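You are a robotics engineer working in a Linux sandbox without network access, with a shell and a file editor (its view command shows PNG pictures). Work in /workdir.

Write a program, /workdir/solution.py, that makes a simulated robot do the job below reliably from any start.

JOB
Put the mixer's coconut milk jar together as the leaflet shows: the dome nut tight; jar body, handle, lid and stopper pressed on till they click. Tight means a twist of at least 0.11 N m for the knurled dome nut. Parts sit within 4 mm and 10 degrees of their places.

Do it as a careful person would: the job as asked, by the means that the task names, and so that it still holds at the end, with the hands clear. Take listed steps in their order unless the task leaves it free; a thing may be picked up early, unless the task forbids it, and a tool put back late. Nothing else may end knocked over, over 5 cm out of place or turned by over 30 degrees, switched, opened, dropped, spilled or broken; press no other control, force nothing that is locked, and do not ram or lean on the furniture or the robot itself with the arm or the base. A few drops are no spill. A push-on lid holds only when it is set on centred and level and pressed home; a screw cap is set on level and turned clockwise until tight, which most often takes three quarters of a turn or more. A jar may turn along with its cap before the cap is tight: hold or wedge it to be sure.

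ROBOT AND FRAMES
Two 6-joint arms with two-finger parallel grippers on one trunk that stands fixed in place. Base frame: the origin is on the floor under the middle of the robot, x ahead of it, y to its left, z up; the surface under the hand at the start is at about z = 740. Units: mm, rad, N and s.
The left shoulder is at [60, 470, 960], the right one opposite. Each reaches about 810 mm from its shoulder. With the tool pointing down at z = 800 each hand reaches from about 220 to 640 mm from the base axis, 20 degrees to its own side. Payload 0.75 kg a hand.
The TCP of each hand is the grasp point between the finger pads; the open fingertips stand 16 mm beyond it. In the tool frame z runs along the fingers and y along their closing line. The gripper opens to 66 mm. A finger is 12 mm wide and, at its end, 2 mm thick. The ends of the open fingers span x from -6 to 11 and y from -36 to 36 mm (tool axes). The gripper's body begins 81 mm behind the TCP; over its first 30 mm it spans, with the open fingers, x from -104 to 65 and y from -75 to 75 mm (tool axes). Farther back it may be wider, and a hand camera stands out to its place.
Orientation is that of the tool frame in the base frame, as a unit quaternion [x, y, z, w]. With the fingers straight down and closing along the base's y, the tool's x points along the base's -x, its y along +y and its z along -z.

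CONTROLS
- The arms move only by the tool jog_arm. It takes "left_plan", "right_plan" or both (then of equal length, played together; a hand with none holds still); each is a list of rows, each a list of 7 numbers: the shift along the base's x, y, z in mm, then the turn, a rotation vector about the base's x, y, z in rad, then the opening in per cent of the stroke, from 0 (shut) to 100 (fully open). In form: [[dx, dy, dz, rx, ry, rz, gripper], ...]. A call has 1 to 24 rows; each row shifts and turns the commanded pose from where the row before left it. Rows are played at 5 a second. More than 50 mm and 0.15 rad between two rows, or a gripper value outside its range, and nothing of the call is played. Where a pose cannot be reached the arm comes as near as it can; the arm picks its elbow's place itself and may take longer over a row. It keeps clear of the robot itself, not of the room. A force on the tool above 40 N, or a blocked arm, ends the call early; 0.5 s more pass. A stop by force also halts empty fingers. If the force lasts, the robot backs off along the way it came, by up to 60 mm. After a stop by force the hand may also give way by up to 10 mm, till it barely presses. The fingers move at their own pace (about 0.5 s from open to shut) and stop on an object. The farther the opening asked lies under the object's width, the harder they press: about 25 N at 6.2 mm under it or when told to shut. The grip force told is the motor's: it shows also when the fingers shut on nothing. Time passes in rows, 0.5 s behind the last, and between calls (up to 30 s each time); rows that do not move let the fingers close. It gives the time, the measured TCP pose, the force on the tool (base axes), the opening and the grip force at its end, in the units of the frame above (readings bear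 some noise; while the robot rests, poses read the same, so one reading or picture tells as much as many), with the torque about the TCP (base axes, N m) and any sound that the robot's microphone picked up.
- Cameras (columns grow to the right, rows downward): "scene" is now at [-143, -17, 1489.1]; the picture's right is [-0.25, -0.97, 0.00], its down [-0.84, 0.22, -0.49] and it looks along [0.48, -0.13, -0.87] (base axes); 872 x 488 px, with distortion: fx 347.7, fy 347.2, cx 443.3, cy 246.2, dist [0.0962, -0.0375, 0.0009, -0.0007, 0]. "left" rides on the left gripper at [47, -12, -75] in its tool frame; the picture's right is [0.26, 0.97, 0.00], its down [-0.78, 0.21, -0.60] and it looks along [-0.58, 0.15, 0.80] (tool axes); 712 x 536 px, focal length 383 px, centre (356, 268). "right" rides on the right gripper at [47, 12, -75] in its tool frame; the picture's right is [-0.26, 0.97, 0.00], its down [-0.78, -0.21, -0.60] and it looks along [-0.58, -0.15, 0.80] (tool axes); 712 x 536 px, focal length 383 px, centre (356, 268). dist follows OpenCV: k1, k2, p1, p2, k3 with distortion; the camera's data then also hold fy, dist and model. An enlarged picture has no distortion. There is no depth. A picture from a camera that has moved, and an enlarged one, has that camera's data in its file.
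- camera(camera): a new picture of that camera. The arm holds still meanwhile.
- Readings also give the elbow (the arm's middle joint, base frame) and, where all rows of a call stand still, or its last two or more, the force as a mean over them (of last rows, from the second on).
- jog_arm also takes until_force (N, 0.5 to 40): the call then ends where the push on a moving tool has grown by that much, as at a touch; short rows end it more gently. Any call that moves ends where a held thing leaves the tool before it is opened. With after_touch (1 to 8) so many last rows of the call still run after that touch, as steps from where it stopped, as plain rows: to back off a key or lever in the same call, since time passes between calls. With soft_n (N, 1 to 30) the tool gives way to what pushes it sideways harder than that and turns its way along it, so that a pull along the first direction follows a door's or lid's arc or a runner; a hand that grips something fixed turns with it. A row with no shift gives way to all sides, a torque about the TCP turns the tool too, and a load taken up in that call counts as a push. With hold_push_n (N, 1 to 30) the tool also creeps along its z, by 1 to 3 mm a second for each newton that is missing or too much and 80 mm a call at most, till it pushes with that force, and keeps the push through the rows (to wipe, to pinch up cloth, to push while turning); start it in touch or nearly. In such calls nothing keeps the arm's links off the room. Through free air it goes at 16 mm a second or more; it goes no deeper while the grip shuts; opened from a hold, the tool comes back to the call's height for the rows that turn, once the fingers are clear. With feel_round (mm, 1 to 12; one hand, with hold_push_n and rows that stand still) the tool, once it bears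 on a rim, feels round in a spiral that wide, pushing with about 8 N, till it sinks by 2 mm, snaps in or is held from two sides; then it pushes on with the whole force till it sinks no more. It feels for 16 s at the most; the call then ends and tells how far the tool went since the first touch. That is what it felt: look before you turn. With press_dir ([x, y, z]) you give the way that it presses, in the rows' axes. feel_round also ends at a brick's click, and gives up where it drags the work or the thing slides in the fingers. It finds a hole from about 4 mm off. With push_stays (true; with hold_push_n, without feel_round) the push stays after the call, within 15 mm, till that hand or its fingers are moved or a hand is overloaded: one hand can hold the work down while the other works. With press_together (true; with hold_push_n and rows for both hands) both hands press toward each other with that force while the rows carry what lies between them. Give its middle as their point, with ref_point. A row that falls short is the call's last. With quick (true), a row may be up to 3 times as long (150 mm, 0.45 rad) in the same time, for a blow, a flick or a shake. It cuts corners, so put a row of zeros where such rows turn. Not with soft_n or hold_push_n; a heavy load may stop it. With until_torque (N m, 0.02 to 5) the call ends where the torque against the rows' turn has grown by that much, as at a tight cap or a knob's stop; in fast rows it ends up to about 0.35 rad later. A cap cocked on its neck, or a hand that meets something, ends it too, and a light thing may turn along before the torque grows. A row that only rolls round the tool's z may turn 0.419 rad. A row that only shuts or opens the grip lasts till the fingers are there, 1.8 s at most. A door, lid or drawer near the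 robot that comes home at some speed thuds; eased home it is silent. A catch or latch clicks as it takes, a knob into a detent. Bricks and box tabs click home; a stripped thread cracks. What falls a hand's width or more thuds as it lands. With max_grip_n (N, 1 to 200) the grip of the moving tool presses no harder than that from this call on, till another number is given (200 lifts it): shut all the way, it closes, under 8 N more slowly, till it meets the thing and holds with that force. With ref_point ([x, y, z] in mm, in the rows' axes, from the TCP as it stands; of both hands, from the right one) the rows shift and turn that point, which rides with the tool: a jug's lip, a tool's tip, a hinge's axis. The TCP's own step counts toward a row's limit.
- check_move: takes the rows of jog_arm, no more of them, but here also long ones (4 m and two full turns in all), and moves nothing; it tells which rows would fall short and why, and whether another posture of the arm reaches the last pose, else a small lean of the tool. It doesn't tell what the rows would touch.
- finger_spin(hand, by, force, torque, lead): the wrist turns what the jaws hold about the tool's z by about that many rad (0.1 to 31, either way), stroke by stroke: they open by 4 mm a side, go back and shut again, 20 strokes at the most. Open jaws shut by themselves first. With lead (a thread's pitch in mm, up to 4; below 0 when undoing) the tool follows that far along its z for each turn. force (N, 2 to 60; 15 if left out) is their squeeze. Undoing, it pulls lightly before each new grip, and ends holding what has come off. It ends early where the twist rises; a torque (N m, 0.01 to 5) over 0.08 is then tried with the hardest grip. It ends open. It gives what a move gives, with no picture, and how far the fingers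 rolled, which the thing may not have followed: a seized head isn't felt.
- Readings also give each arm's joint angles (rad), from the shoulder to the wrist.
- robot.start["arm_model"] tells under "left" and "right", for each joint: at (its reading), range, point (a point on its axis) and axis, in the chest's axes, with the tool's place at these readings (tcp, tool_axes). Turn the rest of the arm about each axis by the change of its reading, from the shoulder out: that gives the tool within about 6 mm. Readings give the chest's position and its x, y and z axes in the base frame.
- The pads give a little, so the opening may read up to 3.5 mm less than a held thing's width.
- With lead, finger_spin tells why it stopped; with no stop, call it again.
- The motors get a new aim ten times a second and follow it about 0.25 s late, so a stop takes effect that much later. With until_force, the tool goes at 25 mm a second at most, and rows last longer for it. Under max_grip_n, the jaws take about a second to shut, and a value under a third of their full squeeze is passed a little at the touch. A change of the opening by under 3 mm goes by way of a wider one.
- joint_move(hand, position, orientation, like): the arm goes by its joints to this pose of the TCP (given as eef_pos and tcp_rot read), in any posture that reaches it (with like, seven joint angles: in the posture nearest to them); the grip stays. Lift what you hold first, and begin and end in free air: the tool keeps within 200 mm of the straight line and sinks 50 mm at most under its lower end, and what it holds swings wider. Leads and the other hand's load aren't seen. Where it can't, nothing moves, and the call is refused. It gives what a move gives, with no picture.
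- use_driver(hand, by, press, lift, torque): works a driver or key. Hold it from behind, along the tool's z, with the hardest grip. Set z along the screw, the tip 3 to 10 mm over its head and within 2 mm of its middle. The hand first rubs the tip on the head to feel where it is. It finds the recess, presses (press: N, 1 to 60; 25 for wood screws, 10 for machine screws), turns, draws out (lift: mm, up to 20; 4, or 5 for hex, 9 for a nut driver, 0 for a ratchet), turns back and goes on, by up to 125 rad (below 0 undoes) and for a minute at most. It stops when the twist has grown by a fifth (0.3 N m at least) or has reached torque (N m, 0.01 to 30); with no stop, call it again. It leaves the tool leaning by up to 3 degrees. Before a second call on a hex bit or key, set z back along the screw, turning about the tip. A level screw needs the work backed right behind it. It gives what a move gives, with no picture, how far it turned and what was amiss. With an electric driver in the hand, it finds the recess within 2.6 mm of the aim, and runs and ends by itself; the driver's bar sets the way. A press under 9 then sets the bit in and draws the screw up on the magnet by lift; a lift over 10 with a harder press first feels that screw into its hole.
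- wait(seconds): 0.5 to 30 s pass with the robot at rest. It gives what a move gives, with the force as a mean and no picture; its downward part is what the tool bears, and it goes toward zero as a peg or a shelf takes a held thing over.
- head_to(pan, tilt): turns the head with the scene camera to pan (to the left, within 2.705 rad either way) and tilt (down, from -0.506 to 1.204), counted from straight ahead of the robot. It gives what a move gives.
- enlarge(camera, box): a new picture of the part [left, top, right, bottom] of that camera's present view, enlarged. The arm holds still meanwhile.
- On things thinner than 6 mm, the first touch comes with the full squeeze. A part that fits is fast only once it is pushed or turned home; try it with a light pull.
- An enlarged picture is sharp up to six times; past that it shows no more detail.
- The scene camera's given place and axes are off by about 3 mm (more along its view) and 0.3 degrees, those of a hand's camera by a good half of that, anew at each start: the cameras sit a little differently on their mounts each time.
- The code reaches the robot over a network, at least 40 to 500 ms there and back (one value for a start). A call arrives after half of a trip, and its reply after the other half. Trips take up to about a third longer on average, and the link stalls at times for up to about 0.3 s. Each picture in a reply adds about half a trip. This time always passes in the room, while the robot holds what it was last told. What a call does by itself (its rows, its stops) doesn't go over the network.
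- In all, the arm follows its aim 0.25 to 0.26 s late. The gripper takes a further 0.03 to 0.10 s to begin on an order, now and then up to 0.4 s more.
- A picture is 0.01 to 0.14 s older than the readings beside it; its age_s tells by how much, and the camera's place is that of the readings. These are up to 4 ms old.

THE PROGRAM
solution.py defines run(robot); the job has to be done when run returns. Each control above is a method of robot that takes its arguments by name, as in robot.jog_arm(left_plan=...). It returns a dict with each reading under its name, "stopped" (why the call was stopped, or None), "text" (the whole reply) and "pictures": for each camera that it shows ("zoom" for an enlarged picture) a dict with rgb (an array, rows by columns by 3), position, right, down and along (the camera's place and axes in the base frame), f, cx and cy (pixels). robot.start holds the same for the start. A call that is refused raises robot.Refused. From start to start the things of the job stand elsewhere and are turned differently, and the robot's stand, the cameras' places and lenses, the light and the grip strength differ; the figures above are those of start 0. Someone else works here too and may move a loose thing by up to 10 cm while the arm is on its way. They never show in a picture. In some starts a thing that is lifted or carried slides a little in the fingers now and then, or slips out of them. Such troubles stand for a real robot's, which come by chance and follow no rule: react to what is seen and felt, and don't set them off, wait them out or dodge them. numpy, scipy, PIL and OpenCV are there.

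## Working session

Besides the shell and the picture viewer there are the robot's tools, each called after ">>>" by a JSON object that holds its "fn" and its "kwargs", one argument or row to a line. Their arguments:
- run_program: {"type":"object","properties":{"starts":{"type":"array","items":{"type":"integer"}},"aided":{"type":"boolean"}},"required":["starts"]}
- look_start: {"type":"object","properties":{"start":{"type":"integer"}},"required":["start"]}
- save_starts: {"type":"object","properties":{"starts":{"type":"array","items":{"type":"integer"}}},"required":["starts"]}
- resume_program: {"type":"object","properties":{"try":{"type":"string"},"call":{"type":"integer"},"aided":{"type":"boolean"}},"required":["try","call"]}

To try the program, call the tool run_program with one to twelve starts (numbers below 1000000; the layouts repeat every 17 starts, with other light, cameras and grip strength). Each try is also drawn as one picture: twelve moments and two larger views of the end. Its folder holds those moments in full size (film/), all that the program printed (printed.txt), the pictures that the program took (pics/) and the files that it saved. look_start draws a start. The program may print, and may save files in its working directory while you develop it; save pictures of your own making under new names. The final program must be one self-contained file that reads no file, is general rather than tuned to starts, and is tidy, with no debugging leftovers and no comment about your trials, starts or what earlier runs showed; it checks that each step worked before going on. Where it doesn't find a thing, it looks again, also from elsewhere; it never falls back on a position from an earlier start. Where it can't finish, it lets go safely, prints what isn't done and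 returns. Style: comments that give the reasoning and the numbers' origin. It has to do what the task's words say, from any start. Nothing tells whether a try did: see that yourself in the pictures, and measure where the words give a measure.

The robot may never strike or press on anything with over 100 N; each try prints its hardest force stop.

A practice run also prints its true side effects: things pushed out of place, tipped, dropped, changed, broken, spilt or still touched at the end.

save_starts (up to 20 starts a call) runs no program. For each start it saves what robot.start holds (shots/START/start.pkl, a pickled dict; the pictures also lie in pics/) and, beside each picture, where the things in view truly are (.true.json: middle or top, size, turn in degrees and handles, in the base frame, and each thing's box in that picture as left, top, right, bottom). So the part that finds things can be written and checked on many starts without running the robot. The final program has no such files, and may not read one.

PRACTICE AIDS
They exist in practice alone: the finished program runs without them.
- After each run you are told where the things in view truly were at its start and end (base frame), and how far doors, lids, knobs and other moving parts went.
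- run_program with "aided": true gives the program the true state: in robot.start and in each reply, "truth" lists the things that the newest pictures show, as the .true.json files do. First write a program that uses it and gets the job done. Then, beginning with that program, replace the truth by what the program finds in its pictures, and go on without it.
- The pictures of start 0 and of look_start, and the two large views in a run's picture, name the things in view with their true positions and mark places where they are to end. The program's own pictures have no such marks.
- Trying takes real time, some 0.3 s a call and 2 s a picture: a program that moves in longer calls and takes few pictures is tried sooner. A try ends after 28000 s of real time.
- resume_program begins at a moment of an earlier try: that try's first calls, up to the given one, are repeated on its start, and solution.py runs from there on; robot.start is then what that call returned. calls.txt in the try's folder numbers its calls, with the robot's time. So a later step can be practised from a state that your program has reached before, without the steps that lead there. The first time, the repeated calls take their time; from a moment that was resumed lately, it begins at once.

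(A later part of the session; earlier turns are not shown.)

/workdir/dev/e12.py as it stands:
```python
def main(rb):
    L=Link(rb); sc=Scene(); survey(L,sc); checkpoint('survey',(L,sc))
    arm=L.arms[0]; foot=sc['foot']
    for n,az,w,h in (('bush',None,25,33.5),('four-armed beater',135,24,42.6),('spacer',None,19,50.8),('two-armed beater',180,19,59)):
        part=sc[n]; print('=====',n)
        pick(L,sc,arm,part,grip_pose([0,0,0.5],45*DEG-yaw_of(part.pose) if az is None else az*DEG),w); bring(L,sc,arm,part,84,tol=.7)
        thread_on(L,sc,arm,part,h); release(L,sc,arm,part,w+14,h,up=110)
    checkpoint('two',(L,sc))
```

```bash
cd /workdir/dev && ls -la && wc -l s*.py x0.py harness.py e12.py && cat mk.sh && cat s10_geom.py s20_solids.py s30_kin.py
```

```text
total 736
drwxr-xr-x 2 agent agent   4096 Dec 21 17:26 .
drwxr-xr-x 8 agent agent   4096 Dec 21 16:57 ..
-rw-r--r-- 1 agent agent   3058 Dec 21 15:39 base.py
-rw-r--r-- 1 agent agent   1698 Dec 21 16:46 c1.py
-rw-r--r-- 1 agent agent    699 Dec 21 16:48 c2.py
-rw-r--r-- 1 agent agent 239246 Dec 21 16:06 cal_007_start0.pkl
-rw-r--r-- 1 agent agent 244698 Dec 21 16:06 cal_007_start17.pkl
-rw-r--r-- 1 agent agent   1285 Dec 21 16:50 d1.py
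-rw-r--r-- 1 agent agent   2126 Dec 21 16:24 dbg.py
-rw-r--r-- 1 agent agent    765 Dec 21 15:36 e1.py
-rw-r--r-- 1 agent agent    835 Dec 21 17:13 e10.py
-rw-r--r-- 1 agent agent   1649 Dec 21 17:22 e11.py
-rw-r--r-- 1 agent agent    526 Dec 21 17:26 e12.py
-rw-r--r-- 1 agent agent   1363 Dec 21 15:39 e2.py
-rw-r--r-- 1 agent agent   1387 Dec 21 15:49 e3.py
-rw-r--r-- 1 agent agent   1615 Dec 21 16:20 e4.py
-rw-r--r-- 1 agent agent    473 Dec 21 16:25 e5.py
-rw-r--r-- 1 agent agent   1145 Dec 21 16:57 e6.py
-rw-r--r-- 1 agent agent    853 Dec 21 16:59 e7.py
-rw-r--r-- 1 agent agent    983 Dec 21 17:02 e8.py
-rw-r--r-- 1 agent agent   1337 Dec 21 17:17 e9.py
-rw-r--r-- 1 agent agent   1140 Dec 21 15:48 g1.py
-rw-r--r-- 1 agent agent   1235 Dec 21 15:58 g2.py
-rw-r--r-- 1 agent agent   7442 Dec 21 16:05 g3.pkl
-rw-r--r-- 1 agent agent   1949 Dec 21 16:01 g3.py
-rw-r--r-- 1 agent agent   1498 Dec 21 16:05 g4.py
-rw-r--r-- 1 agent agent   4297 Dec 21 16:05 gfit_shapes.py
-rw-r--r-- 1 agent agent   1945 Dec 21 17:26 harness.py
-rw-r--r-- 1 agent agent   1492 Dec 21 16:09 k1.py
-rw-r--r-- 1 agent agent   2009 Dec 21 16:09 k2.py
-rw-r--r-- 1 agent agent    805 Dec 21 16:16 k3.py
-rw-r--r-- 1 agent agent    598 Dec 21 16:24 k4.py
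-rw-r--r-- 1 agent agent    473 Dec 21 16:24 k5.py
-rw-r--r-- 1 agent agent   1277 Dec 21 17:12 k6.py
-rw-r--r-- 1 agent agent   1697 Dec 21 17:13 k7.py
-rw-r--r-- 1 agent agent    771 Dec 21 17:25 k8.py
-rw-r--r-- 1 agent agent   1062 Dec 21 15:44 kin0.py
-rw-r--r-- 1 agent agent    792 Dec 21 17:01 lg.py
-rwxr-xr-x 1 agent agent    121 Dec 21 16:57 mk.sh
-rw-r--r-- 1 agent agent   4017 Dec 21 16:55 o1.txt
-rw-r--r-- 1 agent agent   4658 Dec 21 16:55 o2.txt
-rw-r--r-- 1 agent agent   1057 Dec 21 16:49 off.py
-rw-r--r-- 1 agent agent   2419 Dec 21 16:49 s10_geom.py
-rw-r--r-- 1 agent agent   8632 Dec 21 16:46 s20_solids.py
-rw-r--r-- 1 agent agent   2323 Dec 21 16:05 s30_kin.py
-rw-r--r-- 1 agent agent  13745 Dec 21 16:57 s40_vision.py
-rw-r--r-- 1 agent agent   5705 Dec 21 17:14 s42_parts.py
-rw-r--r-- 1 agent agent  10663 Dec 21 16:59 s45_scene.py
-rw-r--r-- 1 agent agent   9637 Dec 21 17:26 s50_arm.py
-rw-r--r-- 1 agent agent   4126 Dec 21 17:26 s55_link.py
-rw-r--r-- 1 agent agent   3606 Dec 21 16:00 sfit.py
-rw-r--r-- 1 agent agent   7168 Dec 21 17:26 x0.py
   98 s10_geom.py
  160 s20_solids.py
   50 s30_kin.py
  252 s40_vision.py
   94 s42_parts.py
  175 s45_scene.py
  172 s50_arm.py
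   82 s55_link.py
   62 sfit.py
  115 x0.py
   41 harness.py
    8 e12.py
 1309 total
#!/bin/bash
cd /workdir/dev; cat s[0-9][0-9]_*.py harness.py "$@" > ../solution.py; python3 -m py_compile ../solution.py
import cv2
import numpy as np
from scipy.linalg import block_diag
from scipy.spatial import ConvexHull
from scipy.spatial.transform import Rotation

# ---------------------------------------------------------------------------
# Poses are 4 x 4 matrices; lengths are in mm, angles in rad.
# ---------------------------------------------------------------------------
DEG = np.pi / 180
EX, EY, EZ = np.eye(3)
TABLE_Z = 740.0


def unit(v):
    v = np.asarray(v, float)
    return v / np.maximum(np.linalg.norm(v, axis=-1, keepdims=True), 1e-12)


def norm(v):
    return float(np.linalg.norm(v))


def rot(rotvec):
    return cv2.Rodrigues(np.asarray(rotvec, float).reshape(3, 1))[0]


def rotvec(R):
    return Rotation.from_matrix(R[:3, :3]).as_rotvec()


def pose(p=(0, 0, 0), R=None):
    T = np.eye(4)
    T[:3, 3] = p
    if R is not None:
        T[:3, :3] = R
    return T


def inv(T):
    return pose(-T[:3, :3].T @ T[:3, 3], T[:3, :3].T)


def apply(T, points):
    return np.asarray(points, float) @ T[:3, :3].T + T[:3, 3]


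def moved(T, step):
    """T shifted by step[:3] and turned about its own origin by step[3:] (outer axes)."""
    return pose(T[:3, 3] + step[:3], rot(step[3:]) @ T[:3, :3])


def shifted(T, shift):
    return pose(T[:3, 3] + shift, T[:3, :3])


def step_between(A, B):
    """The step for which moved(A, step) is B."""
    return np.r_[B[:3, 3] - A[:3, 3], rotvec(B[:3, :3] @ A[:3, :3].T)]


def turn_between(a, b):
    """The shortest rotation that takes direction a to direction b."""
    a, b = unit(a), unit(b)
    axis = np.cross(a, b)
    if norm(axis) < 1e-9:
        axis = np.cross(a, EX if abs(a[0]) < 0.9 else EY)
    return rot(unit(axis) * angle_between(a, b))


def angle_between(a, b):
    return float(np.arccos(np.clip(unit(a) @ unit(b), -1, 1)))


def yaw_of(T):
    return float(np.arctan2(T[1, 0], T[0, 0]))


def wrap(angle, period=2 * np.pi):
    return (angle + period / 2) % period - period / 2


def heading(angle):
    return np.array([np.cos(angle), np.sin(angle), 0.0])


def spread(mm, degrees):
    """A pose covariance from standard deviations; either may be one number or three."""
    return np.diag(np.r_[np.ones(3) * mm, np.ones(3) * degrees * DEG] ** 2)


def lever(offset):
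    """Turns a step of one point of a body into the step of the point at offset from it."""
    A = np.eye(6)
    A[:3, 3:] = np.cross(np.eye(3), offset).T
    return A


# ---------------------------------------------------------------------------
# Solids. Every part is modelled from two kinds: turned ones and convex ones.
# Each can tell where a ray meets it and which edges a camera would see.
# ---------------------------------------------------------------------------
GREEN, WOOD, BLUE, RED, WHITE, BLACK, BRASS, BROWN, STEEL, FINGER = range(10)


class Lathe:
    """A solid of revolution about z from its (radius, height) outline, taken anticlockwise."""

    def __init__(self, material, outline, at=(0, 0)):
        self.material = material
        self.at = np.array([at[0], at[1], 0.0])
        self.a = np.array(outline, float)
        self.b = np.roll(self.a, -1, axis=0)
        along = unit(self.b - self.a)
        self.normal = np.c_[along[:, 1], -along[:, 0]]
        bend = np.sum(self.normal * np.roll(self.normal, 1, axis=0), axis=1)
        self.crease = (self.a[:, 0] > 0) & (bend < 0.999)
        self.sharp = bend < 0.8
        low, high = self.a[:, 1].min(), self.a[:, 1].max()
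        self.centre = self.at + [0, 0, (low + high) / 2]
        self.radius = float(np.hypot(self.a[:, 0].max(), (high - low) / 2))

    def hit(self, eye, rays):
        """Distance along each unit ray to the surface; inf where it misses."""
        o = eye - self.at
        dx, dy, dz = (rays[:, k, None] for k in range(3))
        (r0, z0), (r1, z1) = self.a.T, self.b.T
        flat = np.abs(z1 - z0) < 1e-6
        slope = (r1 - r0) / np.where(flat, 1, z1 - z0)
        base = r0 + slope * (o[2] - z0)
        qa = dx * dx + dy * dy - (slope * dz) ** 2
        qb = o[0] * dx + o[1] * dy - base * slope * dz
        qc = o[0] ** 2 + o[1] ** 2 - base ** 2
        with np.errstate(all="ignore"):
            root = np.sqrt(qb * qb - qa * qc)
            best = np.full(qa.shape, np.inf)
            for t in ((-qb - root) / qa, (-qb + root) / qa):
                z = o[2] + t * dz
                best = np.where(~flat & (t > 0) & ((z - z0) * (z - z1) <= 0), np.minimum(best, t), best)
            t = (z0 - o[2]) / dz
            r = np.hypot(o[0] + t * dx, o[1] + t * dy)
            best = np.where(flat & (t > 0) & ((r - r0) * (r - r1) <= 0), t, best)
        return best.min(axis=1)

    def edges(self, eye, spacing):
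        """Points and tangents of the outline and the sharp creases as seen from the eye."""
        o = eye - self.at
        reach, bearing = np.hypot(o[0], o[1]) + 1e-9, np.arctan2(o[1], o[0])
        points, tangents = [], []
        for k in np.flatnonzero(self.crease):
            r, z = self.a[k]
            phi = np.linspace(0, 2 * np.pi, int(np.clip(2 * np.pi * r / spacing, 12, 120)), endpoint=False)
            facing = [n[0] * (reach * np.cos(phi - bearing) - r) + n[1] * (o[2] - z) > 0
                      for n in (self.normal[k - 1], self.normal[k])]
            phi = phi[(facing[0] != facing[1]) | (facing[0] & self.sharp[k])]
            points.append(np.c_[r * np.cos(phi), r * np.sin(phi), np.full(len(phi), z)])
            tangents.append(np.c_[-np.sin(phi), np.cos(phi), np.zeros(len(phi))])
        for a, b, n in zip(self.a, self.b, self.normal):
            count = min(int(norm(b - a) / spacing), 40)
            if n[0] < 0.1 or count == 0:
                continue
            cosine = (a[0] - n[1] * (o[2] - a[1]) / n[0]) / reach
            if abs(cosine) < 1:
                for phi in bearing + np.arccos(cosine) * np.array([1, -1]):
                    ends = np.outer([a[0], b[0]], heading(phi)) + np.outer([a[1], b[1]], EZ)
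                    points.append(ends[0] + np.outer((np.arange(count) + 0.5) / count, ends[1] - ends[0]))
                    tangents.append(np.tile(unit(ends[1] - ends[0]), (count, 1)))
        return np.vstack(points) + self.at, np.vstack(tangents), None

    def surface(self, spacing):
        """Points on the surface, each with its normal scaled by the area it stands for."""
        points, normals = [], []
        for a, b, n in zip(self.a, self.b, self.normal):
            count = int(norm(b - a) / spacing) + 1
            for r, z in a + np.outer(np.arange(count) / count, b - a):
                phi = np.linspace(0, 2 * np.pi, int(2 * np.pi * r / spacing) + 1, endpoint=False)
                area = 2 * np.pi * (r + (b[0] - a[0]) / count / 2) * norm(b - a) / count / len(phi)
                points.append(np.c_[r * np.cos(phi), r * np.sin(phi), np.full(len(phi), z)])
                normals.append(area * np.c_[n[0] * np.cos(phi), n[0] * np.sin(phi), np.full(len(phi), n[1])])
        return np.vstack(points) + self.at, np.vstack(normals)


class Hull:
    """The convex hull of some points, grown by a rounding radius."""

    def __init__(self, material, corners, rounding=0.0):
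        self.material, self.rounding = material, rounding
        self.corners = np.array(corners, float)
        hull = ConvexHull(self.corners)
        self.planes = hull.equations[np.unique(hull.equations.round(5), axis=0, return_index=True)[1]]
        ends, normals = [], []
        for face, (simplex, neighbours) in enumerate(zip(hull.simplices, hull.neighbors)):
            for k, other in enumerate(neighbours):
                pair = hull.equations[[face, other], :3]
                if other > face and pair[0] @ pair[1] < 0.9999:
                    ends.append(self.corners[np.sort(np.delete(simplex, k))])
                    normals.append(pair)
        self.ends, self.normals = np.array(ends), np.array(normals)
        self.centre = self.corners.mean(axis=0)
        self.radius = float(np.linalg.norm(self.corners - self.centre, axis=1).max() + rounding)

    def hit(self, eye, rays):
        height = self.planes[:, :3] @ eye + self.planes[:, 3] - self.rounding
        rate = rays @ self.planes[:, :3].T
        t = -height / np.where(np.abs(rate) < 1e-12, 1e-12, rate)
        enter = np.where(rate < 0, t, -np.inf).max(axis=1)
        leave = np.where(rate >= 0, t, np.inf).min(axis=1)
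        return np.where((enter < leave) & (enter > 0), enter, np.inf)

    def edges(self, eye, spacing):
        """Points, tangents and outward directions (zero at a crease) of the visible edges."""
        facing = np.einsum("ekj,ej->ek", self.normals, eye - self.ends[:, 0]) > self.rounding
        outline = facing[:, 0] != facing[:, 1]
        square = np.sum(self.normals[:, 0] * self.normals[:, 1], axis=1) < 0.5
        crease = facing.all(axis=1) & square & (self.rounding < 1.0)
        points, tangents, outward = [np.zeros((0, 3))], [np.zeros((0, 3))], [np.zeros((0, 3))]
        for k in np.flatnonzero(outline | crease):
            a, b = self.ends[k]
            count = min(int(norm(b - a) / spacing + 0.7), 60)
            if count:
                out = unit(self.normals[k].sum(axis=0))
                if outline[k]:
                    side = unit(np.cross(b - a, a - eye))
                    out = side * np.sign(side @ out)
                points.append(a + self.rounding * out + np.outer((np.arange(count) + 0.5) / count, b - a))
                tangents.append(np.tile(unit(b - a), (count, 1)))
                outward.append(np.tile(out * outline[k], (count, 1)))
        return np.vstack(points), np.vstack(tangents), np.vstack(outward)

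    def surface(self, spacing):
        """As for a turned solid; each face is taken to be a rectangle."""
        points, normals = [], []
        for plane in self.planes:
            face = self.corners[np.abs(self.corners @ plane[:3] + plane[3]) < 1e-3]
            sides = sorted(face - face[0], key=norm)[1:3]
            sizes = [norm(side) + self.rounding for side in sides]
            u, v = np.meshgrid(*[np.linspace(0, 1, int(size / spacing + 1.7)) for size in sizes])
            points.append(face[0] + self.rounding * plane[:3] + np.outer(u, sides[0]) + np.outer(v, sides[1]))
            normals.append(np.tile(plane[:3] * sizes[0] * sizes[1] / u.size, (u.size, 1)))
        return np.vstack(points), np.vstack(normals)


def box(material, xs, ys, zs, rounding=0.0, yaw=0.0):
    spans = [(low + rounding, high - rounding) for low, high in (xs, ys, zs)]
    corners = np.array([[x, y, z] for x in spans[0] for y in spans[1] for z in spans[2]])
    return Hull(material, corners @ rot(EZ * yaw).T, rounding)


def wire(material, a, b, radius):
    """A level rod from a to b."""
    side = np.cross(unit(np.subtract(b, a)), EZ)
    return Hull(material, [end + 0.01 * (i * side + j * EZ) for end in (a, b) for i in (-1, 1) for j in (-1, 1)], radius)


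def ring(material, inner, outer, low, high, at=(0, 0)):
    return Lathe(material, [(inner, low), (outer, low), (outer, high), (inner, high)], at)


# ---------------------------------------------------------------------------
# Arm kinematics. Link lengths are those that reproduce the TCP readings from
# the joint readings; the left arm mirrors the right one in joints 1, 4 and 6.
# ---------------------------------------------------------------------------
SIDE = {"right": 1, "left": -1}
UPPER_ARM, ELBOW_SET, FOREARM, HAND = 300.0, 59.55, 300.0, 199.8
JOINT_LOW = np.array([-3.054, -1.815, 0.035, -3.054, -1.832, -3.054])
JOINT_HIGH = np.array([3.054, 1.221, 3.106, 3.054, 2.199, 3.054])


def shoulder(side):
    return np.array([60.0, -470.0 * side, 960.0])


def chain(side, q):
    """The tool's pose, and each joint's axis and a point on it."""
    R, p, axes, points = np.eye(3), shoulder(side), [], []
    links = ((0, 0, 0), (ELBOW_SET, 0, UPPER_ARM), (0, 0, FOREARM), (0, 0, 0), (0, 0, 0), (0, 0, HAND))
    for angle, axis, link in zip(q, (side * EZ, EY, EY, side * EZ, EY, side * EZ), links):
        axes.append(R @ axis)
        points.append(p)
        R = R @ rot(axis * angle)
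        p = p + R @ link
    return pose(p, R), np.array(axes), np.array(points)


def forward(side, q):
    return chain(side, q)[0]


def jacobian(side, q, point=None):
    """Shift (of the TCP, or of a point that rides with it) and turn for each joint's turn."""
    T, axes, points = chain(side, q)
    return np.vstack([np.cross(axes, (T[:3, 3] if point is None else point) - points).T, axes.T])


def inverse(side, T):
    """Joint angles for a tool pose, elbow up and wrist bent down; None beyond the arm's length."""
    wrist = T[:3, 3] - HAND * T[:3, 2] - shoulder(side)
    upper, span = np.hypot(UPPER_ARM, ELBOW_SET), norm(wrist)
    if not 60 < span < upper + FOREARM:
        return None
    bend = np.arccos((span ** 2 - upper ** 2 - FOREARM ** 2) / (2 * upper * FOREARM))
    lean = np.arctan2(np.hypot(*wrist[:2]), wrist[2]) - np.arctan2(FOREARM * np.sin(bend), upper + FOREARM * np.cos(bend))
    set_angle, waist = np.arctan2(ELBOW_SET, UPPER_ARM), np.arctan2(wrist[1], wrist[0])
    R = (rot(EZ * waist) @ rot(EY * (lean + bend))).T @ T[:3, :3]
    return np.array([side * waist, lean - set_angle, bend + set_angle, side * np.arctan2(R[1, 2], R[0, 2]),
                     np.arccos(np.clip(R[2, 2], -1, 1)), side * np.arctan2(R[2, 1], -R[2, 0])])
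```

```bash
cd /workdir/dev && cat s40_vision.py s42_parts.py
```

```text
# ---------------------------------------------------------------------------
# Vision: the models' edges are projected into a picture, matched with the
# colour steps found there, and the poses are solved for by least squares.
# ---------------------------------------------------------------------------
# Pictures are held as (weighted log brightness, log red/green, log blue/green):
# a colour step then looks the same in any light, and shadows count for little.
BRIGHTNESS_WEIGHT = 0.4
# One row for each material: its colour less the table's, and how far that varies.
COLOURS, COLOUR_SPREADS = np.array([
    [[0, 0, 0], [0.45, 0.05, 0.05]], [[0, 0.385, -0.225], [0.45, 0.05, 0.06]],
    [[-0.4, -0.12, 0.68], [0.6, 0.14, 0.25]], [[-0.5, 1.0, -0.11], [0.6, 0.25, 0.2]],
    [[0.35, 0.16, 0.12], [0.3, 0.06, 0.1]], [[-0.95, 0.22, 0.11], [0.3, 0.1, 0.1]],
    [[-0.6, 0.5, -0.7], [0.5, 0.12, 0.22]], [[-0.65, 0.52, -0.27], [0.35, 0.1, 0.12]],
    [[-0.2, 0.24, 0.0], [0.5, 0.14, 0.16]], [[-1.0, 0.18, 0.12], [0.4, 0.1, 0.1]],
]).swapaxes(0, 1) * [BRIGHTNESS_WEIGHT, 1, 1]


def colour_features(rgb):
    log = np.log(rgb.astype(np.float32) + 10)
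    return np.dstack([BRIGHTNESS_WEIGHT * log.mean(axis=2), log[..., 0] - log[..., 1], log[..., 2] - log[..., 1]])


class Thing:
    """Something with a pose: in the base frame, or in the frame of the camera it rides with."""

    def __init__(self, name, solids, at=None, rides_with=None):
        self.name, self.solids, self.pose, self.rides_with = name, solids, at, rides_with

    def world(self):
        return self.pose if self.rides_with is None else self.rides_with.world() @ self.pose

    def carriers(self):
        """The thing itself, what it rides with, and so on."""
        return [self] + ([] if self.rides_with is None else self.rides_with.carriers())

    def ride_with(self, carrier):
        self.pose = self.world() if carrier is None else inv(carrier.world()) @ self.world()
        self.rides_with = carrier


class Picture:
    """A pinhole picture; camera is the Thing whose pose is the viewpoint."""

    def __init__(self, data, camera):
        self.camera, self.rgb = camera, data["rgb"]
        self.f, self.centre = data["f"], np.array([data["cx"], data["cy"]]) - 0.5
        self.size = np.array(self.rgb.shape[1::-1])
        self.features = colour_features(self.rgb)
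        self.blurred = {}

    def project(self, in_camera):
        return self.f * in_camera[..., :2] / in_camera[..., 2:] + self.centre

    def pixel_of(self, points):
        return self.project(apply(inv(self.camera.pose), points))

    def point_at(self, pixel, z):
        """Where the ray through a pixel meets the level z."""
        ray = self.camera.pose[:3, :3] @ np.r_[(np.asarray(pixel) - self.centre) / self.f, 1]
        return self.camera.pose[:3, 3] + ray * (z - self.camera.pose[2, 3]) / ray[2]

    def sample(self, pixels, blur):
        if blur not in self.blurred:
            self.blurred[blur] = cv2.GaussianBlur(self.features, (0, 0), blur)
        grid = pixels.astype(np.float32)
        return cv2.remap(self.blurred[blur], grid[..., 0], grid[..., 1], cv2.INTER_LINEAR,
                         borderMode=cv2.BORDER_REPLICATE)


def camera_pose(data):
    U, _, Vt = np.linalg.svd(np.c_[data["right"], data["down"], data["along"]])
    return pose(data["position"], U @ Vt)


class Edges:
    """The edge points of some things that one picture should show, given all that may hide them."""

    def __init__(self, picture, things, scene, spacing=7.0):
        self.picture, self.things = picture, things
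        to_camera = inv(picture.camera.pose)
        solids = [(thing, solid, T) for thing in dict.fromkeys(list(things) + list(scene))
                  for T in [to_camera @ thing.world()] for solid in thing.solids if self._in_view(solid, T)]
        parts = [(np.zeros((0, 3)),) * 4 + (np.zeros(0, int),) * 2]
        for index, (thing, solid, T) in enumerate(solids):
            if thing in things:
                step = spacing * max(norm(apply(T, solid.centre)), 60) / picture.f
                points, tangents, outward = solid.edges(inv(T)[:3, 3], step)
                outward = np.full_like(points, np.nan) if outward is None else outward @ T[:3, :3].T
                parts.append((points, apply(T, points), tangents @ T[:3, :3].T, outward,
                              np.full(len(points), index), np.full(len(points), things.index(thing))))
        local, X, tangent, outward, index, owner = (np.concatenate(column) for column in zip(*parts))
        pixels = picture.project(X)
        keep = (X[:, 2] > 20) & np.all((pixels > 4) & (pixels < picture.size - 5), axis=1)
        local, X, tangent, outward, index, owner = (a[keep] for a in (local, X, tangent, outward, index, owner))
        across = unit(np.cross(tangent, X))
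        visible, materials = self._sides(solids, X, across, outward, index)
        self.local, self.owner, self.materials = local[visible], owner[visible], materials[visible]
        self.normal = unit(picture.project(X + 0.01 * across) - picture.project(X))[visible]
        # Steel mirrors its surroundings, and a crease has one material on both
        # sides: there any step will do. Elsewhere it must be the right step.
        self.crease = self.materials[:, 0] == self.materials[:, 1]
        vivid = np.isin(self.materials, (BLUE, RED, FINGER)).any(axis=1)
        self.any_step = self.crease | ((self.materials == STEEL).any(axis=1) & ~vivid)
        self.expected = unit(COLOURS[self.materials[:, 1]] - COLOURS[self.materials[:, 0]])
        self.weight = np.where(self.crease, 0.25, np.where(self.any_step, 0.6, 1.0))

    def _in_view(self, solid, T):
        c = apply(T, solid.centre)
        low, high = -self.picture.centre / self.picture.f, (self.picture.size - self.picture.centre) / self.picture.f
        return (np.all(c[:2] - low * c[2] > -solid.radius * np.hypot(1, low))
                and np.all(high * c[2] - c[:2] > -solid.radius * np.hypot(1, high)))

    @staticmethod
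    def _sides(solids, X, across, outward, index):
        """Cast a ray just either side of each point: is it in sight, and between which materials?"""
        count, distance = len(X), np.tile(np.linalg.norm(X, axis=1), 2)
        offset = np.vstack([-across, across])
        rays = unit(np.vstack([X, X]) + 0.35 * offset)
        own, convex = np.tile(index, 2), np.tile(~np.isnan(outward[:, 0]), 2)
        inside = convex & (np.sum(offset * np.nan_to_num(np.vstack([outward, outward])), axis=1) <= 0)
        nearest, met = np.where(inside, distance, np.inf), np.where(inside, own, -1)
        for k, (_, solid, T) in enumerate(solids):
            c = apply(T, solid.centre)
            near = np.flatnonzero((c @ c - (rays @ c) ** 2 < solid.radius ** 2) & ~(convex & (own == k)))
            if len(near):
                t = solid.hit(inv(T)[:3, 3], rays[near] @ T[:3, :3])
                closer = t < nearest[near]
                nearest[near[closer]], met[near[closer]] = t[closer], k
        ahead = (distance - nearest).reshape(2, count)
        mine = (met == own).reshape(2, count)
        visible = (np.all((ahead < 1.5) | (mine & (ahead < 12)), axis=0) & np.any(ahead < 1.5, axis=0)
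                   & np.any(mine & (ahead > -12), axis=0))
        material = np.array([solid.material for _, solid, _ in solids] + [GREEN])
        return visible, material[met].reshape(2, count).T

    def in_camera(self):
        X = np.zeros_like(self.local)
        to_camera = inv(self.picture.camera.pose)
        for k, thing in enumerate(self.things):
            X[self.owner == k] = apply(to_camera @ thing.world(), self.local[self.owner == k])
        return X

    def strength(self, pixels, blur):
        """How well the colour step at pixels (one row for each edge point) fits that edge."""
        gap = 1.2 * blur * self.normal[:, None]
        step = self.picture.sample(pixels + gap, blur) - self.picture.sample(pixels - gap, blur)
        size = np.linalg.norm(step, axis=2)
        agreeing = np.maximum(np.einsum("nmk,nk->nm", step, self.expected), 0)
        return np.where(self.any_step[:, None], 0.7 * size, agreeing)

    def search(self, reach, blur):
        """For each point the best step within reach pixels along its normal: its pixel and a weight."""
        pixels = self.picture.project(self.in_camera())
        stride = max(0.5, blur / 2)
        offsets = np.arange(-np.ceil(reach / stride) - 1, np.ceil(reach / stride) + 2) * stride
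        strength = self.strength(pixels[:, None] + offsets[None, :, None] * self.normal[:, None], blur)
        middle = strength[:, 1:-1]
        peak = (middle >= strength[:, :-2]) & (middle > strength[:, 2:])
        merit = peak * np.sqrt(middle) * np.exp(-0.5 * (offsets[1:-1] / (0.8 * reach)) ** 2)
        rows, best = np.arange(len(pixels)), merit.argmax(axis=1) + 1
        a, b, c = (strength[rows, best + k] for k in (-1, 0, 1))
        offset = offsets[best] + stride * np.clip(0.5 * (a - c) / np.minimum(a - 2 * b + c, -1e-9), -1, 1)
        # Steps under 0.03 are grain; from 0.12 on they are plain edges.
        found = np.clip((b - 0.03) / 0.09, 0, 1) * (merit.max(axis=1) > 0)
        return pixels + offset[:, None] * self.normal, found


def fit(pictures, things, scene, priors, reaches=(12, 7, 4, 2.5)):
    """Adjust the poses named in priors till the things' edges match the pictures.

    priors maps a Thing (a camera, too) to (its expected pose, the covariance of
    a step from there). reaches are the search widths in pixels, round by round.
    Returns the share of each thing's edge points that found their edge and
    their number, and the covariance left in each adjusted pose.
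    """
    free = list(priors)
    slot = {thing: slice(6 * k, 6 * k + 6) for k, thing in enumerate(free)}
    stiffness = {thing: np.linalg.inv(priors[thing][1]) for thing in free}
    H = np.eye(6 * len(free))
    for number, reach in enumerate(reaches):
        if number == 0 or reaches[number - 1] > 5:
            edge_sets = [e for e in (Edges(p, things, scene) for p in pictures) if len(e.local)]
        matches = [e.search(reach, float(np.clip(np.round(reach / 5), 1, 4))) for e in edge_sets]
        for scale in (reach / 2, reach / 3, reach / 4):
            H, g = np.zeros_like(H), np.zeros(len(H))
            for thing in free:
                H[slot[thing], slot[thing]] = stiffness[thing]
                g[slot[thing]] = stiffness[thing] @ step_between(thing.pose, priors[thing][0])
            for edges, (target, found) in zip(edge_sets, matches):
                J, miss = _edge_equations(edges, target, slot, len(H))
                # Neighbouring points err alike, so each counts as if 3 px uncertain.
                weight = edges.weight * found / (1 + (miss / scale) ** 2) ** 2 / max(3.0, reach / 2) ** 2
                H += J.T @ (J * weight[:, None])
                g += J.T @ (weight * miss)
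            step = np.linalg.solve(H, g)
            for thing in free:
                thing.pose = moved(thing.pose, step[slot[thing]])
    covariance = np.linalg.inv(H)
    return agreement(edge_sets, things), {thing: covariance[slot[thing], slot[thing]] for thing in free}


def _edge_equations(edges, target, slot, size):
    """Each point's miss along its normal, and how the free poses' steps would move it."""
    picture, camera = edges.picture, edges.picture.camera
    X = edges.in_camera()
    miss = np.sum((target - picture.project(X)) * edges.normal, axis=1)
    slope = picture.f / X[:, 2:] * np.c_[edges.normal, -np.sum(edges.normal * X[:, :2], axis=1) / X[:, 2]]
    slope, X = slope @ camera.pose[:3, :3].T, apply(camera.pose, X)
    J = np.zeros((len(X), size))

    def add(rows, thing, sign):
        if thing in slot:
            axes = np.eye(3) if thing.rides_with is None else thing.rides_with.world()[:3, :3]
            turning = np.cross(X[rows] - thing.world()[:3, 3], slope[rows])
            J[rows, slot[thing]] += sign * np.c_[slope[rows] @ axes, turning @ axes]

    for k, thing in enumerate(edges.things):
        rows = edges.owner == k
        for carrier in thing.carriers():
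            add(rows, carrier, 1)
        add(rows, camera, -1)
    return J, miss


def agreement(edge_sets, things):
    """For each thing: the weighted share of its edge points that lie on a fitting edge, and their count."""
    good, total = np.zeros(len(things)), np.zeros(len(things))
    for edges in edge_sets:
        target, found = edges.search(3.0, 1.0)
        X = edges.in_camera()
        miss = np.linalg.norm(target - edges.picture.project(X), axis=1)
        good += np.bincount(edges.owner, edges.weight * found * (miss < 2.5), len(things))
        total += np.bincount(edges.owner, edges.weight, len(things))
    return {thing: (good[k] / max(total[k], 1e-9), total[k]) for k, thing in enumerate(things)}


def best_shift(picture, things, scene, reach):
    """The shift in the picture, up to reach pixels, that lays the things' edges best on it, and its merit."""
    edges = Edges(picture, things, scene, spacing=10.0)
    if len(edges.local) < 8:
        return np.zeros(2), 0.0
    pixels, shift = picture.project(edges.in_camera()), np.zeros(2)
    stride = max(reach / 14, 2.0)
    for count, stride in ((int(reach / stride), stride), (3, stride / 3)):
        line = np.arange(-count, count + 1) * stride
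        shifts = shift + np.stack(np.meshgrid(line, line), axis=-1).reshape(-1, 2)
        strength = edges.strength(pixels[:, None] + shifts, float(np.clip(np.round(stride * 0.7), 1, 6)))
        merit = edges.weight @ (strength / (strength + 0.12)) / edges.weight.sum()
        shift = shifts[merit.argmax()]
    return shift, float(merit.max())


# ---------------------------------------------------------------------------
# The parts, each in its own frame: z up as it sits in the jar, origin in the
# middle of its underside. All sizes were measured in the cameras' pictures.
# ---------------------------------------------------------------------------
def beater(arms):
    """A hub with a square hole, and wire loops that point at the hole's sides."""
    hub = ring(STEEL, 3.8, 9.25, 0, 8)
    hub.crease[[0, 3]] = False
    loop = [(8.2, -3.1)] + [(24.1 + 4.2 * np.cos(a), 4.2 * np.sin(a)) for a in np.linspace(-90, 90, 5) * DEG] + [(8.2, 3.1)]
    wires = []
    for k in range(arms):
        corners = np.c_[loop, np.full(len(loop), 4.0)] @ rot(EZ * 2 * np.pi * k / arms).T
        wires += [wire(STEEL, a, b, 1.5) for a, b in zip(corners, corners[1:])]
    return [hub] + wires


def peg(at, radius):
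    return Lathe(BROWN, [(0, 12), (8.3, 12), (8.3, 19), (radius, 19), (radius, 27), (0, 27)], at)


PEGS = {"bush": (-75, -100), "spacer": (-75, -35), "four-armed beater": (55, -100), "two-armed beater": (55, -20)}
BOARD_TOP, PEG_SHOULDER = 12.0, 19.0
SHAPES = {
    "foot": [Lathe(BLUE, [(0, 0), (51.8, 0), (54.7, 30), (54.7, 46), (48.7, 46), (47.2, 44.5), (47.2, 30), (0, 30)]),
             ring(STEEL, 0, 37, 30, 30.8), ring(STEEL, 0, 10.6, 30.8, 33.5),
             box(STEEL, (-3.4, 3.4), (-3.4, 3.4), (33.5, 66.3)),
             Lathe(STEEL, [(0, 66.3), (2.9, 66.3), (2.9, 77), (1.9, 78), (0, 78)])]
    + [box(BLUE, (48, 66), (-7.7, 7.7), (12.6, 29.3), 2, k * np.pi / 2) for k in range(4)],
    "bush": [Lathe(BLACK, [(6.3, 0), (12, 0), (12.5, 0.5), (12.5, 8.5), (12, 9), (6.3, 9), (5.8, 8.5), (5.8, 0.5)])],
    "four-armed beater": beater(4),
    "spacer": [ring(BRASS, 5.4, 9.35, 0, 8)],
    "two-armed beater": beater(2),
    "nut": [Lathe(STEEL, [(0, 12), (3.5, 12), (3.5, 0), (11.6, 0), (12.3, 1.5), (12.3, 14), (11, 18), (6, 19.6), (0, 20)])],
    "gasket": [ring(RED, 39.2, 46.2, 0, 8)],
    "sleeve": [ring(WHITE, 34, 37.2, 88.4, 98), ring(STEEL, 35.5, 36.5, 8, 88.4), ring(STEEL, 34, 37.2, 0, 8)],
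    "body": [Lathe(STEEL, [(43.4, 0), (44.6, 0), (58.4, 105), (57.2, 105)]),
             box(BLUE, (56, 65), (-10.7, 10.7), (66.1, 85.7), 0.5), box(BLUE, (75.8, 79.3), (-10.7, 10.7), (66.1, 85.7), 0.5),
             box(BLUE, (60, 79.3), (-10.7, -7.3), (66.1, 85.7), 0.5), box(BLUE, (60, 79.3), (7.3, 10.7), (66.1, 85.7), 0.5)],
    "handle": [box(BLUE, (35.5, 51.2), (-10.9, 10.9), (3.8, 86), 3.5), box(WHITE, (33.5, 52), (-10.7, 10.7), (0, 5.8), 2),
               box(BLUE, (-0.4, 50.2), (-10.3, 10.3), (71.6, 86), 3.5), box(BLUE, (1.3, 10.9), (-7, 7), (55, 73.6), 0.8)],
    "lid": [Lathe(WHITE, [(13.3, 0), (55, 0), (55, 8.7), (61, 8.7), (61, 11.8), (18.8, 12.8), (13.3, 12.8)]),
            ring(BLUE, 13.3, 18.8, 12.8, 30)],
    "stopper": [Lathe(WHITE, [(0, 0), (11, 0), (13, 2.5), (13, 10.4), (19, 10.4), (19, 14), (17, 16.2), (9.8, 16.2),
                              (9.8, 30.5), (8.3, 32), (0, 32)])],
    "small board": [box(WOOD, (-120, 120), (-150, 150), (0, BOARD_TOP), 2.7)]
    + [peg(at, 2.8 if "beater" in name else 4) for name, at in PEGS.items()],
    "large board": [box(WOOD, (-135, 135), (-150, 150), (0, BOARD_TOP), 2.7),
                    box(BROWN, (44.6, 70.6), (-97.9, -72.9), (BOARD_TOP, 96), 0.5)],
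    "leaflet": [Hull(WHITE, [(x, y + d, z) for x in (-210, 210) for y, z in ((0, 0), (122, 265)) for d in (0, 1)])],
}
FURNITURE = ("large board", "small board", "leaflet")
# The turn about z after which a part looks the same; the others are round.
PERIODS = {"foot": np.pi / 2, "four-armed beater": np.pi / 2, "two-armed beater": np.pi,
           "body": 2 * np.pi, "handle": 2 * np.pi, **dict.fromkeys(FURNITURE, 2 * np.pi)}
REVERSIBLE = ("bush", "four-armed beater", "spacer", "two-armed beater", "gasket")
# Besides upright, a part can rest on these faces of its hull: the direction in it that then points up.
RESTS = {"bush": [EX], "spacer": [EX], "nut": [EX, -EZ], "sleeve": [EX, -EZ], "body": [(0, 1, -0.13), -EZ],
         "lid": [-EZ, (0.4, 0, -0.92)], "stopper": [(0.86, 0, -0.51), (0.79, 0, 0.61), -EZ],
         "handle": [EY, -EY, (0.86, 0, 0.51), -EX, -EZ]}


def finger(side):
    """One finger in the tool frame, shut: a wedge-shaped blade and the boss it hangs from."""
    blade = [(x, y, 16.7) for x in (8.6, -1.7) for y in (0, 0.5)]
    blade += [(-28.6, 7.3, -60), (22, 4.7, -45), (-20, 28, -60), (20.5, 28.7, -45)]
    boss = [(19.3 + 11.7 * np.cos(a), y, -55 + 11.7 * np.sin(a)) for a in np.arange(0, 121, 30) * DEG for y in (7, 25)]
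    boss += [(x, y, -75) for x in (31, -5) for y in (9, 25)]
    return [Hull(FINGER, np.array(corners) * [1, side, 1]) for corners in (blade, boss)]


FINGERS = {side: finger(side) for side in (1, -1)}


class Part(Thing):
    """A thing on the table, with a cloud of surface points and the covariance of its pose."""

    def __init__(self, name):
        super().__init__(name, SHAPES[name])
        surfaces = [solid.surface(8 if solid.radius > 100 else 3) for solid in self.solids]
        self.points, self.normals = (np.vstack(column) for column in zip(*surfaces))
        self.materials = np.concatenate([np.full(len(p), s.material) for s, (p, _) in zip(self.solids, surfaces)])
        self.middle = (self.points.min(axis=0) + self.points.max(axis=0)) / 2
        self.radius = float(np.linalg.norm(self.points - self.middle, axis=1).max())
        self.period = PERIODS.get(name, 0)
        self.ups = [EZ] + [unit(up) for up in RESTS.get(name, [])]
        self.spread = None

    def centre(self):
        return apply(self.world(), self.middle)

    def cloud(self):
        return apply(self.world(), self.points)
```

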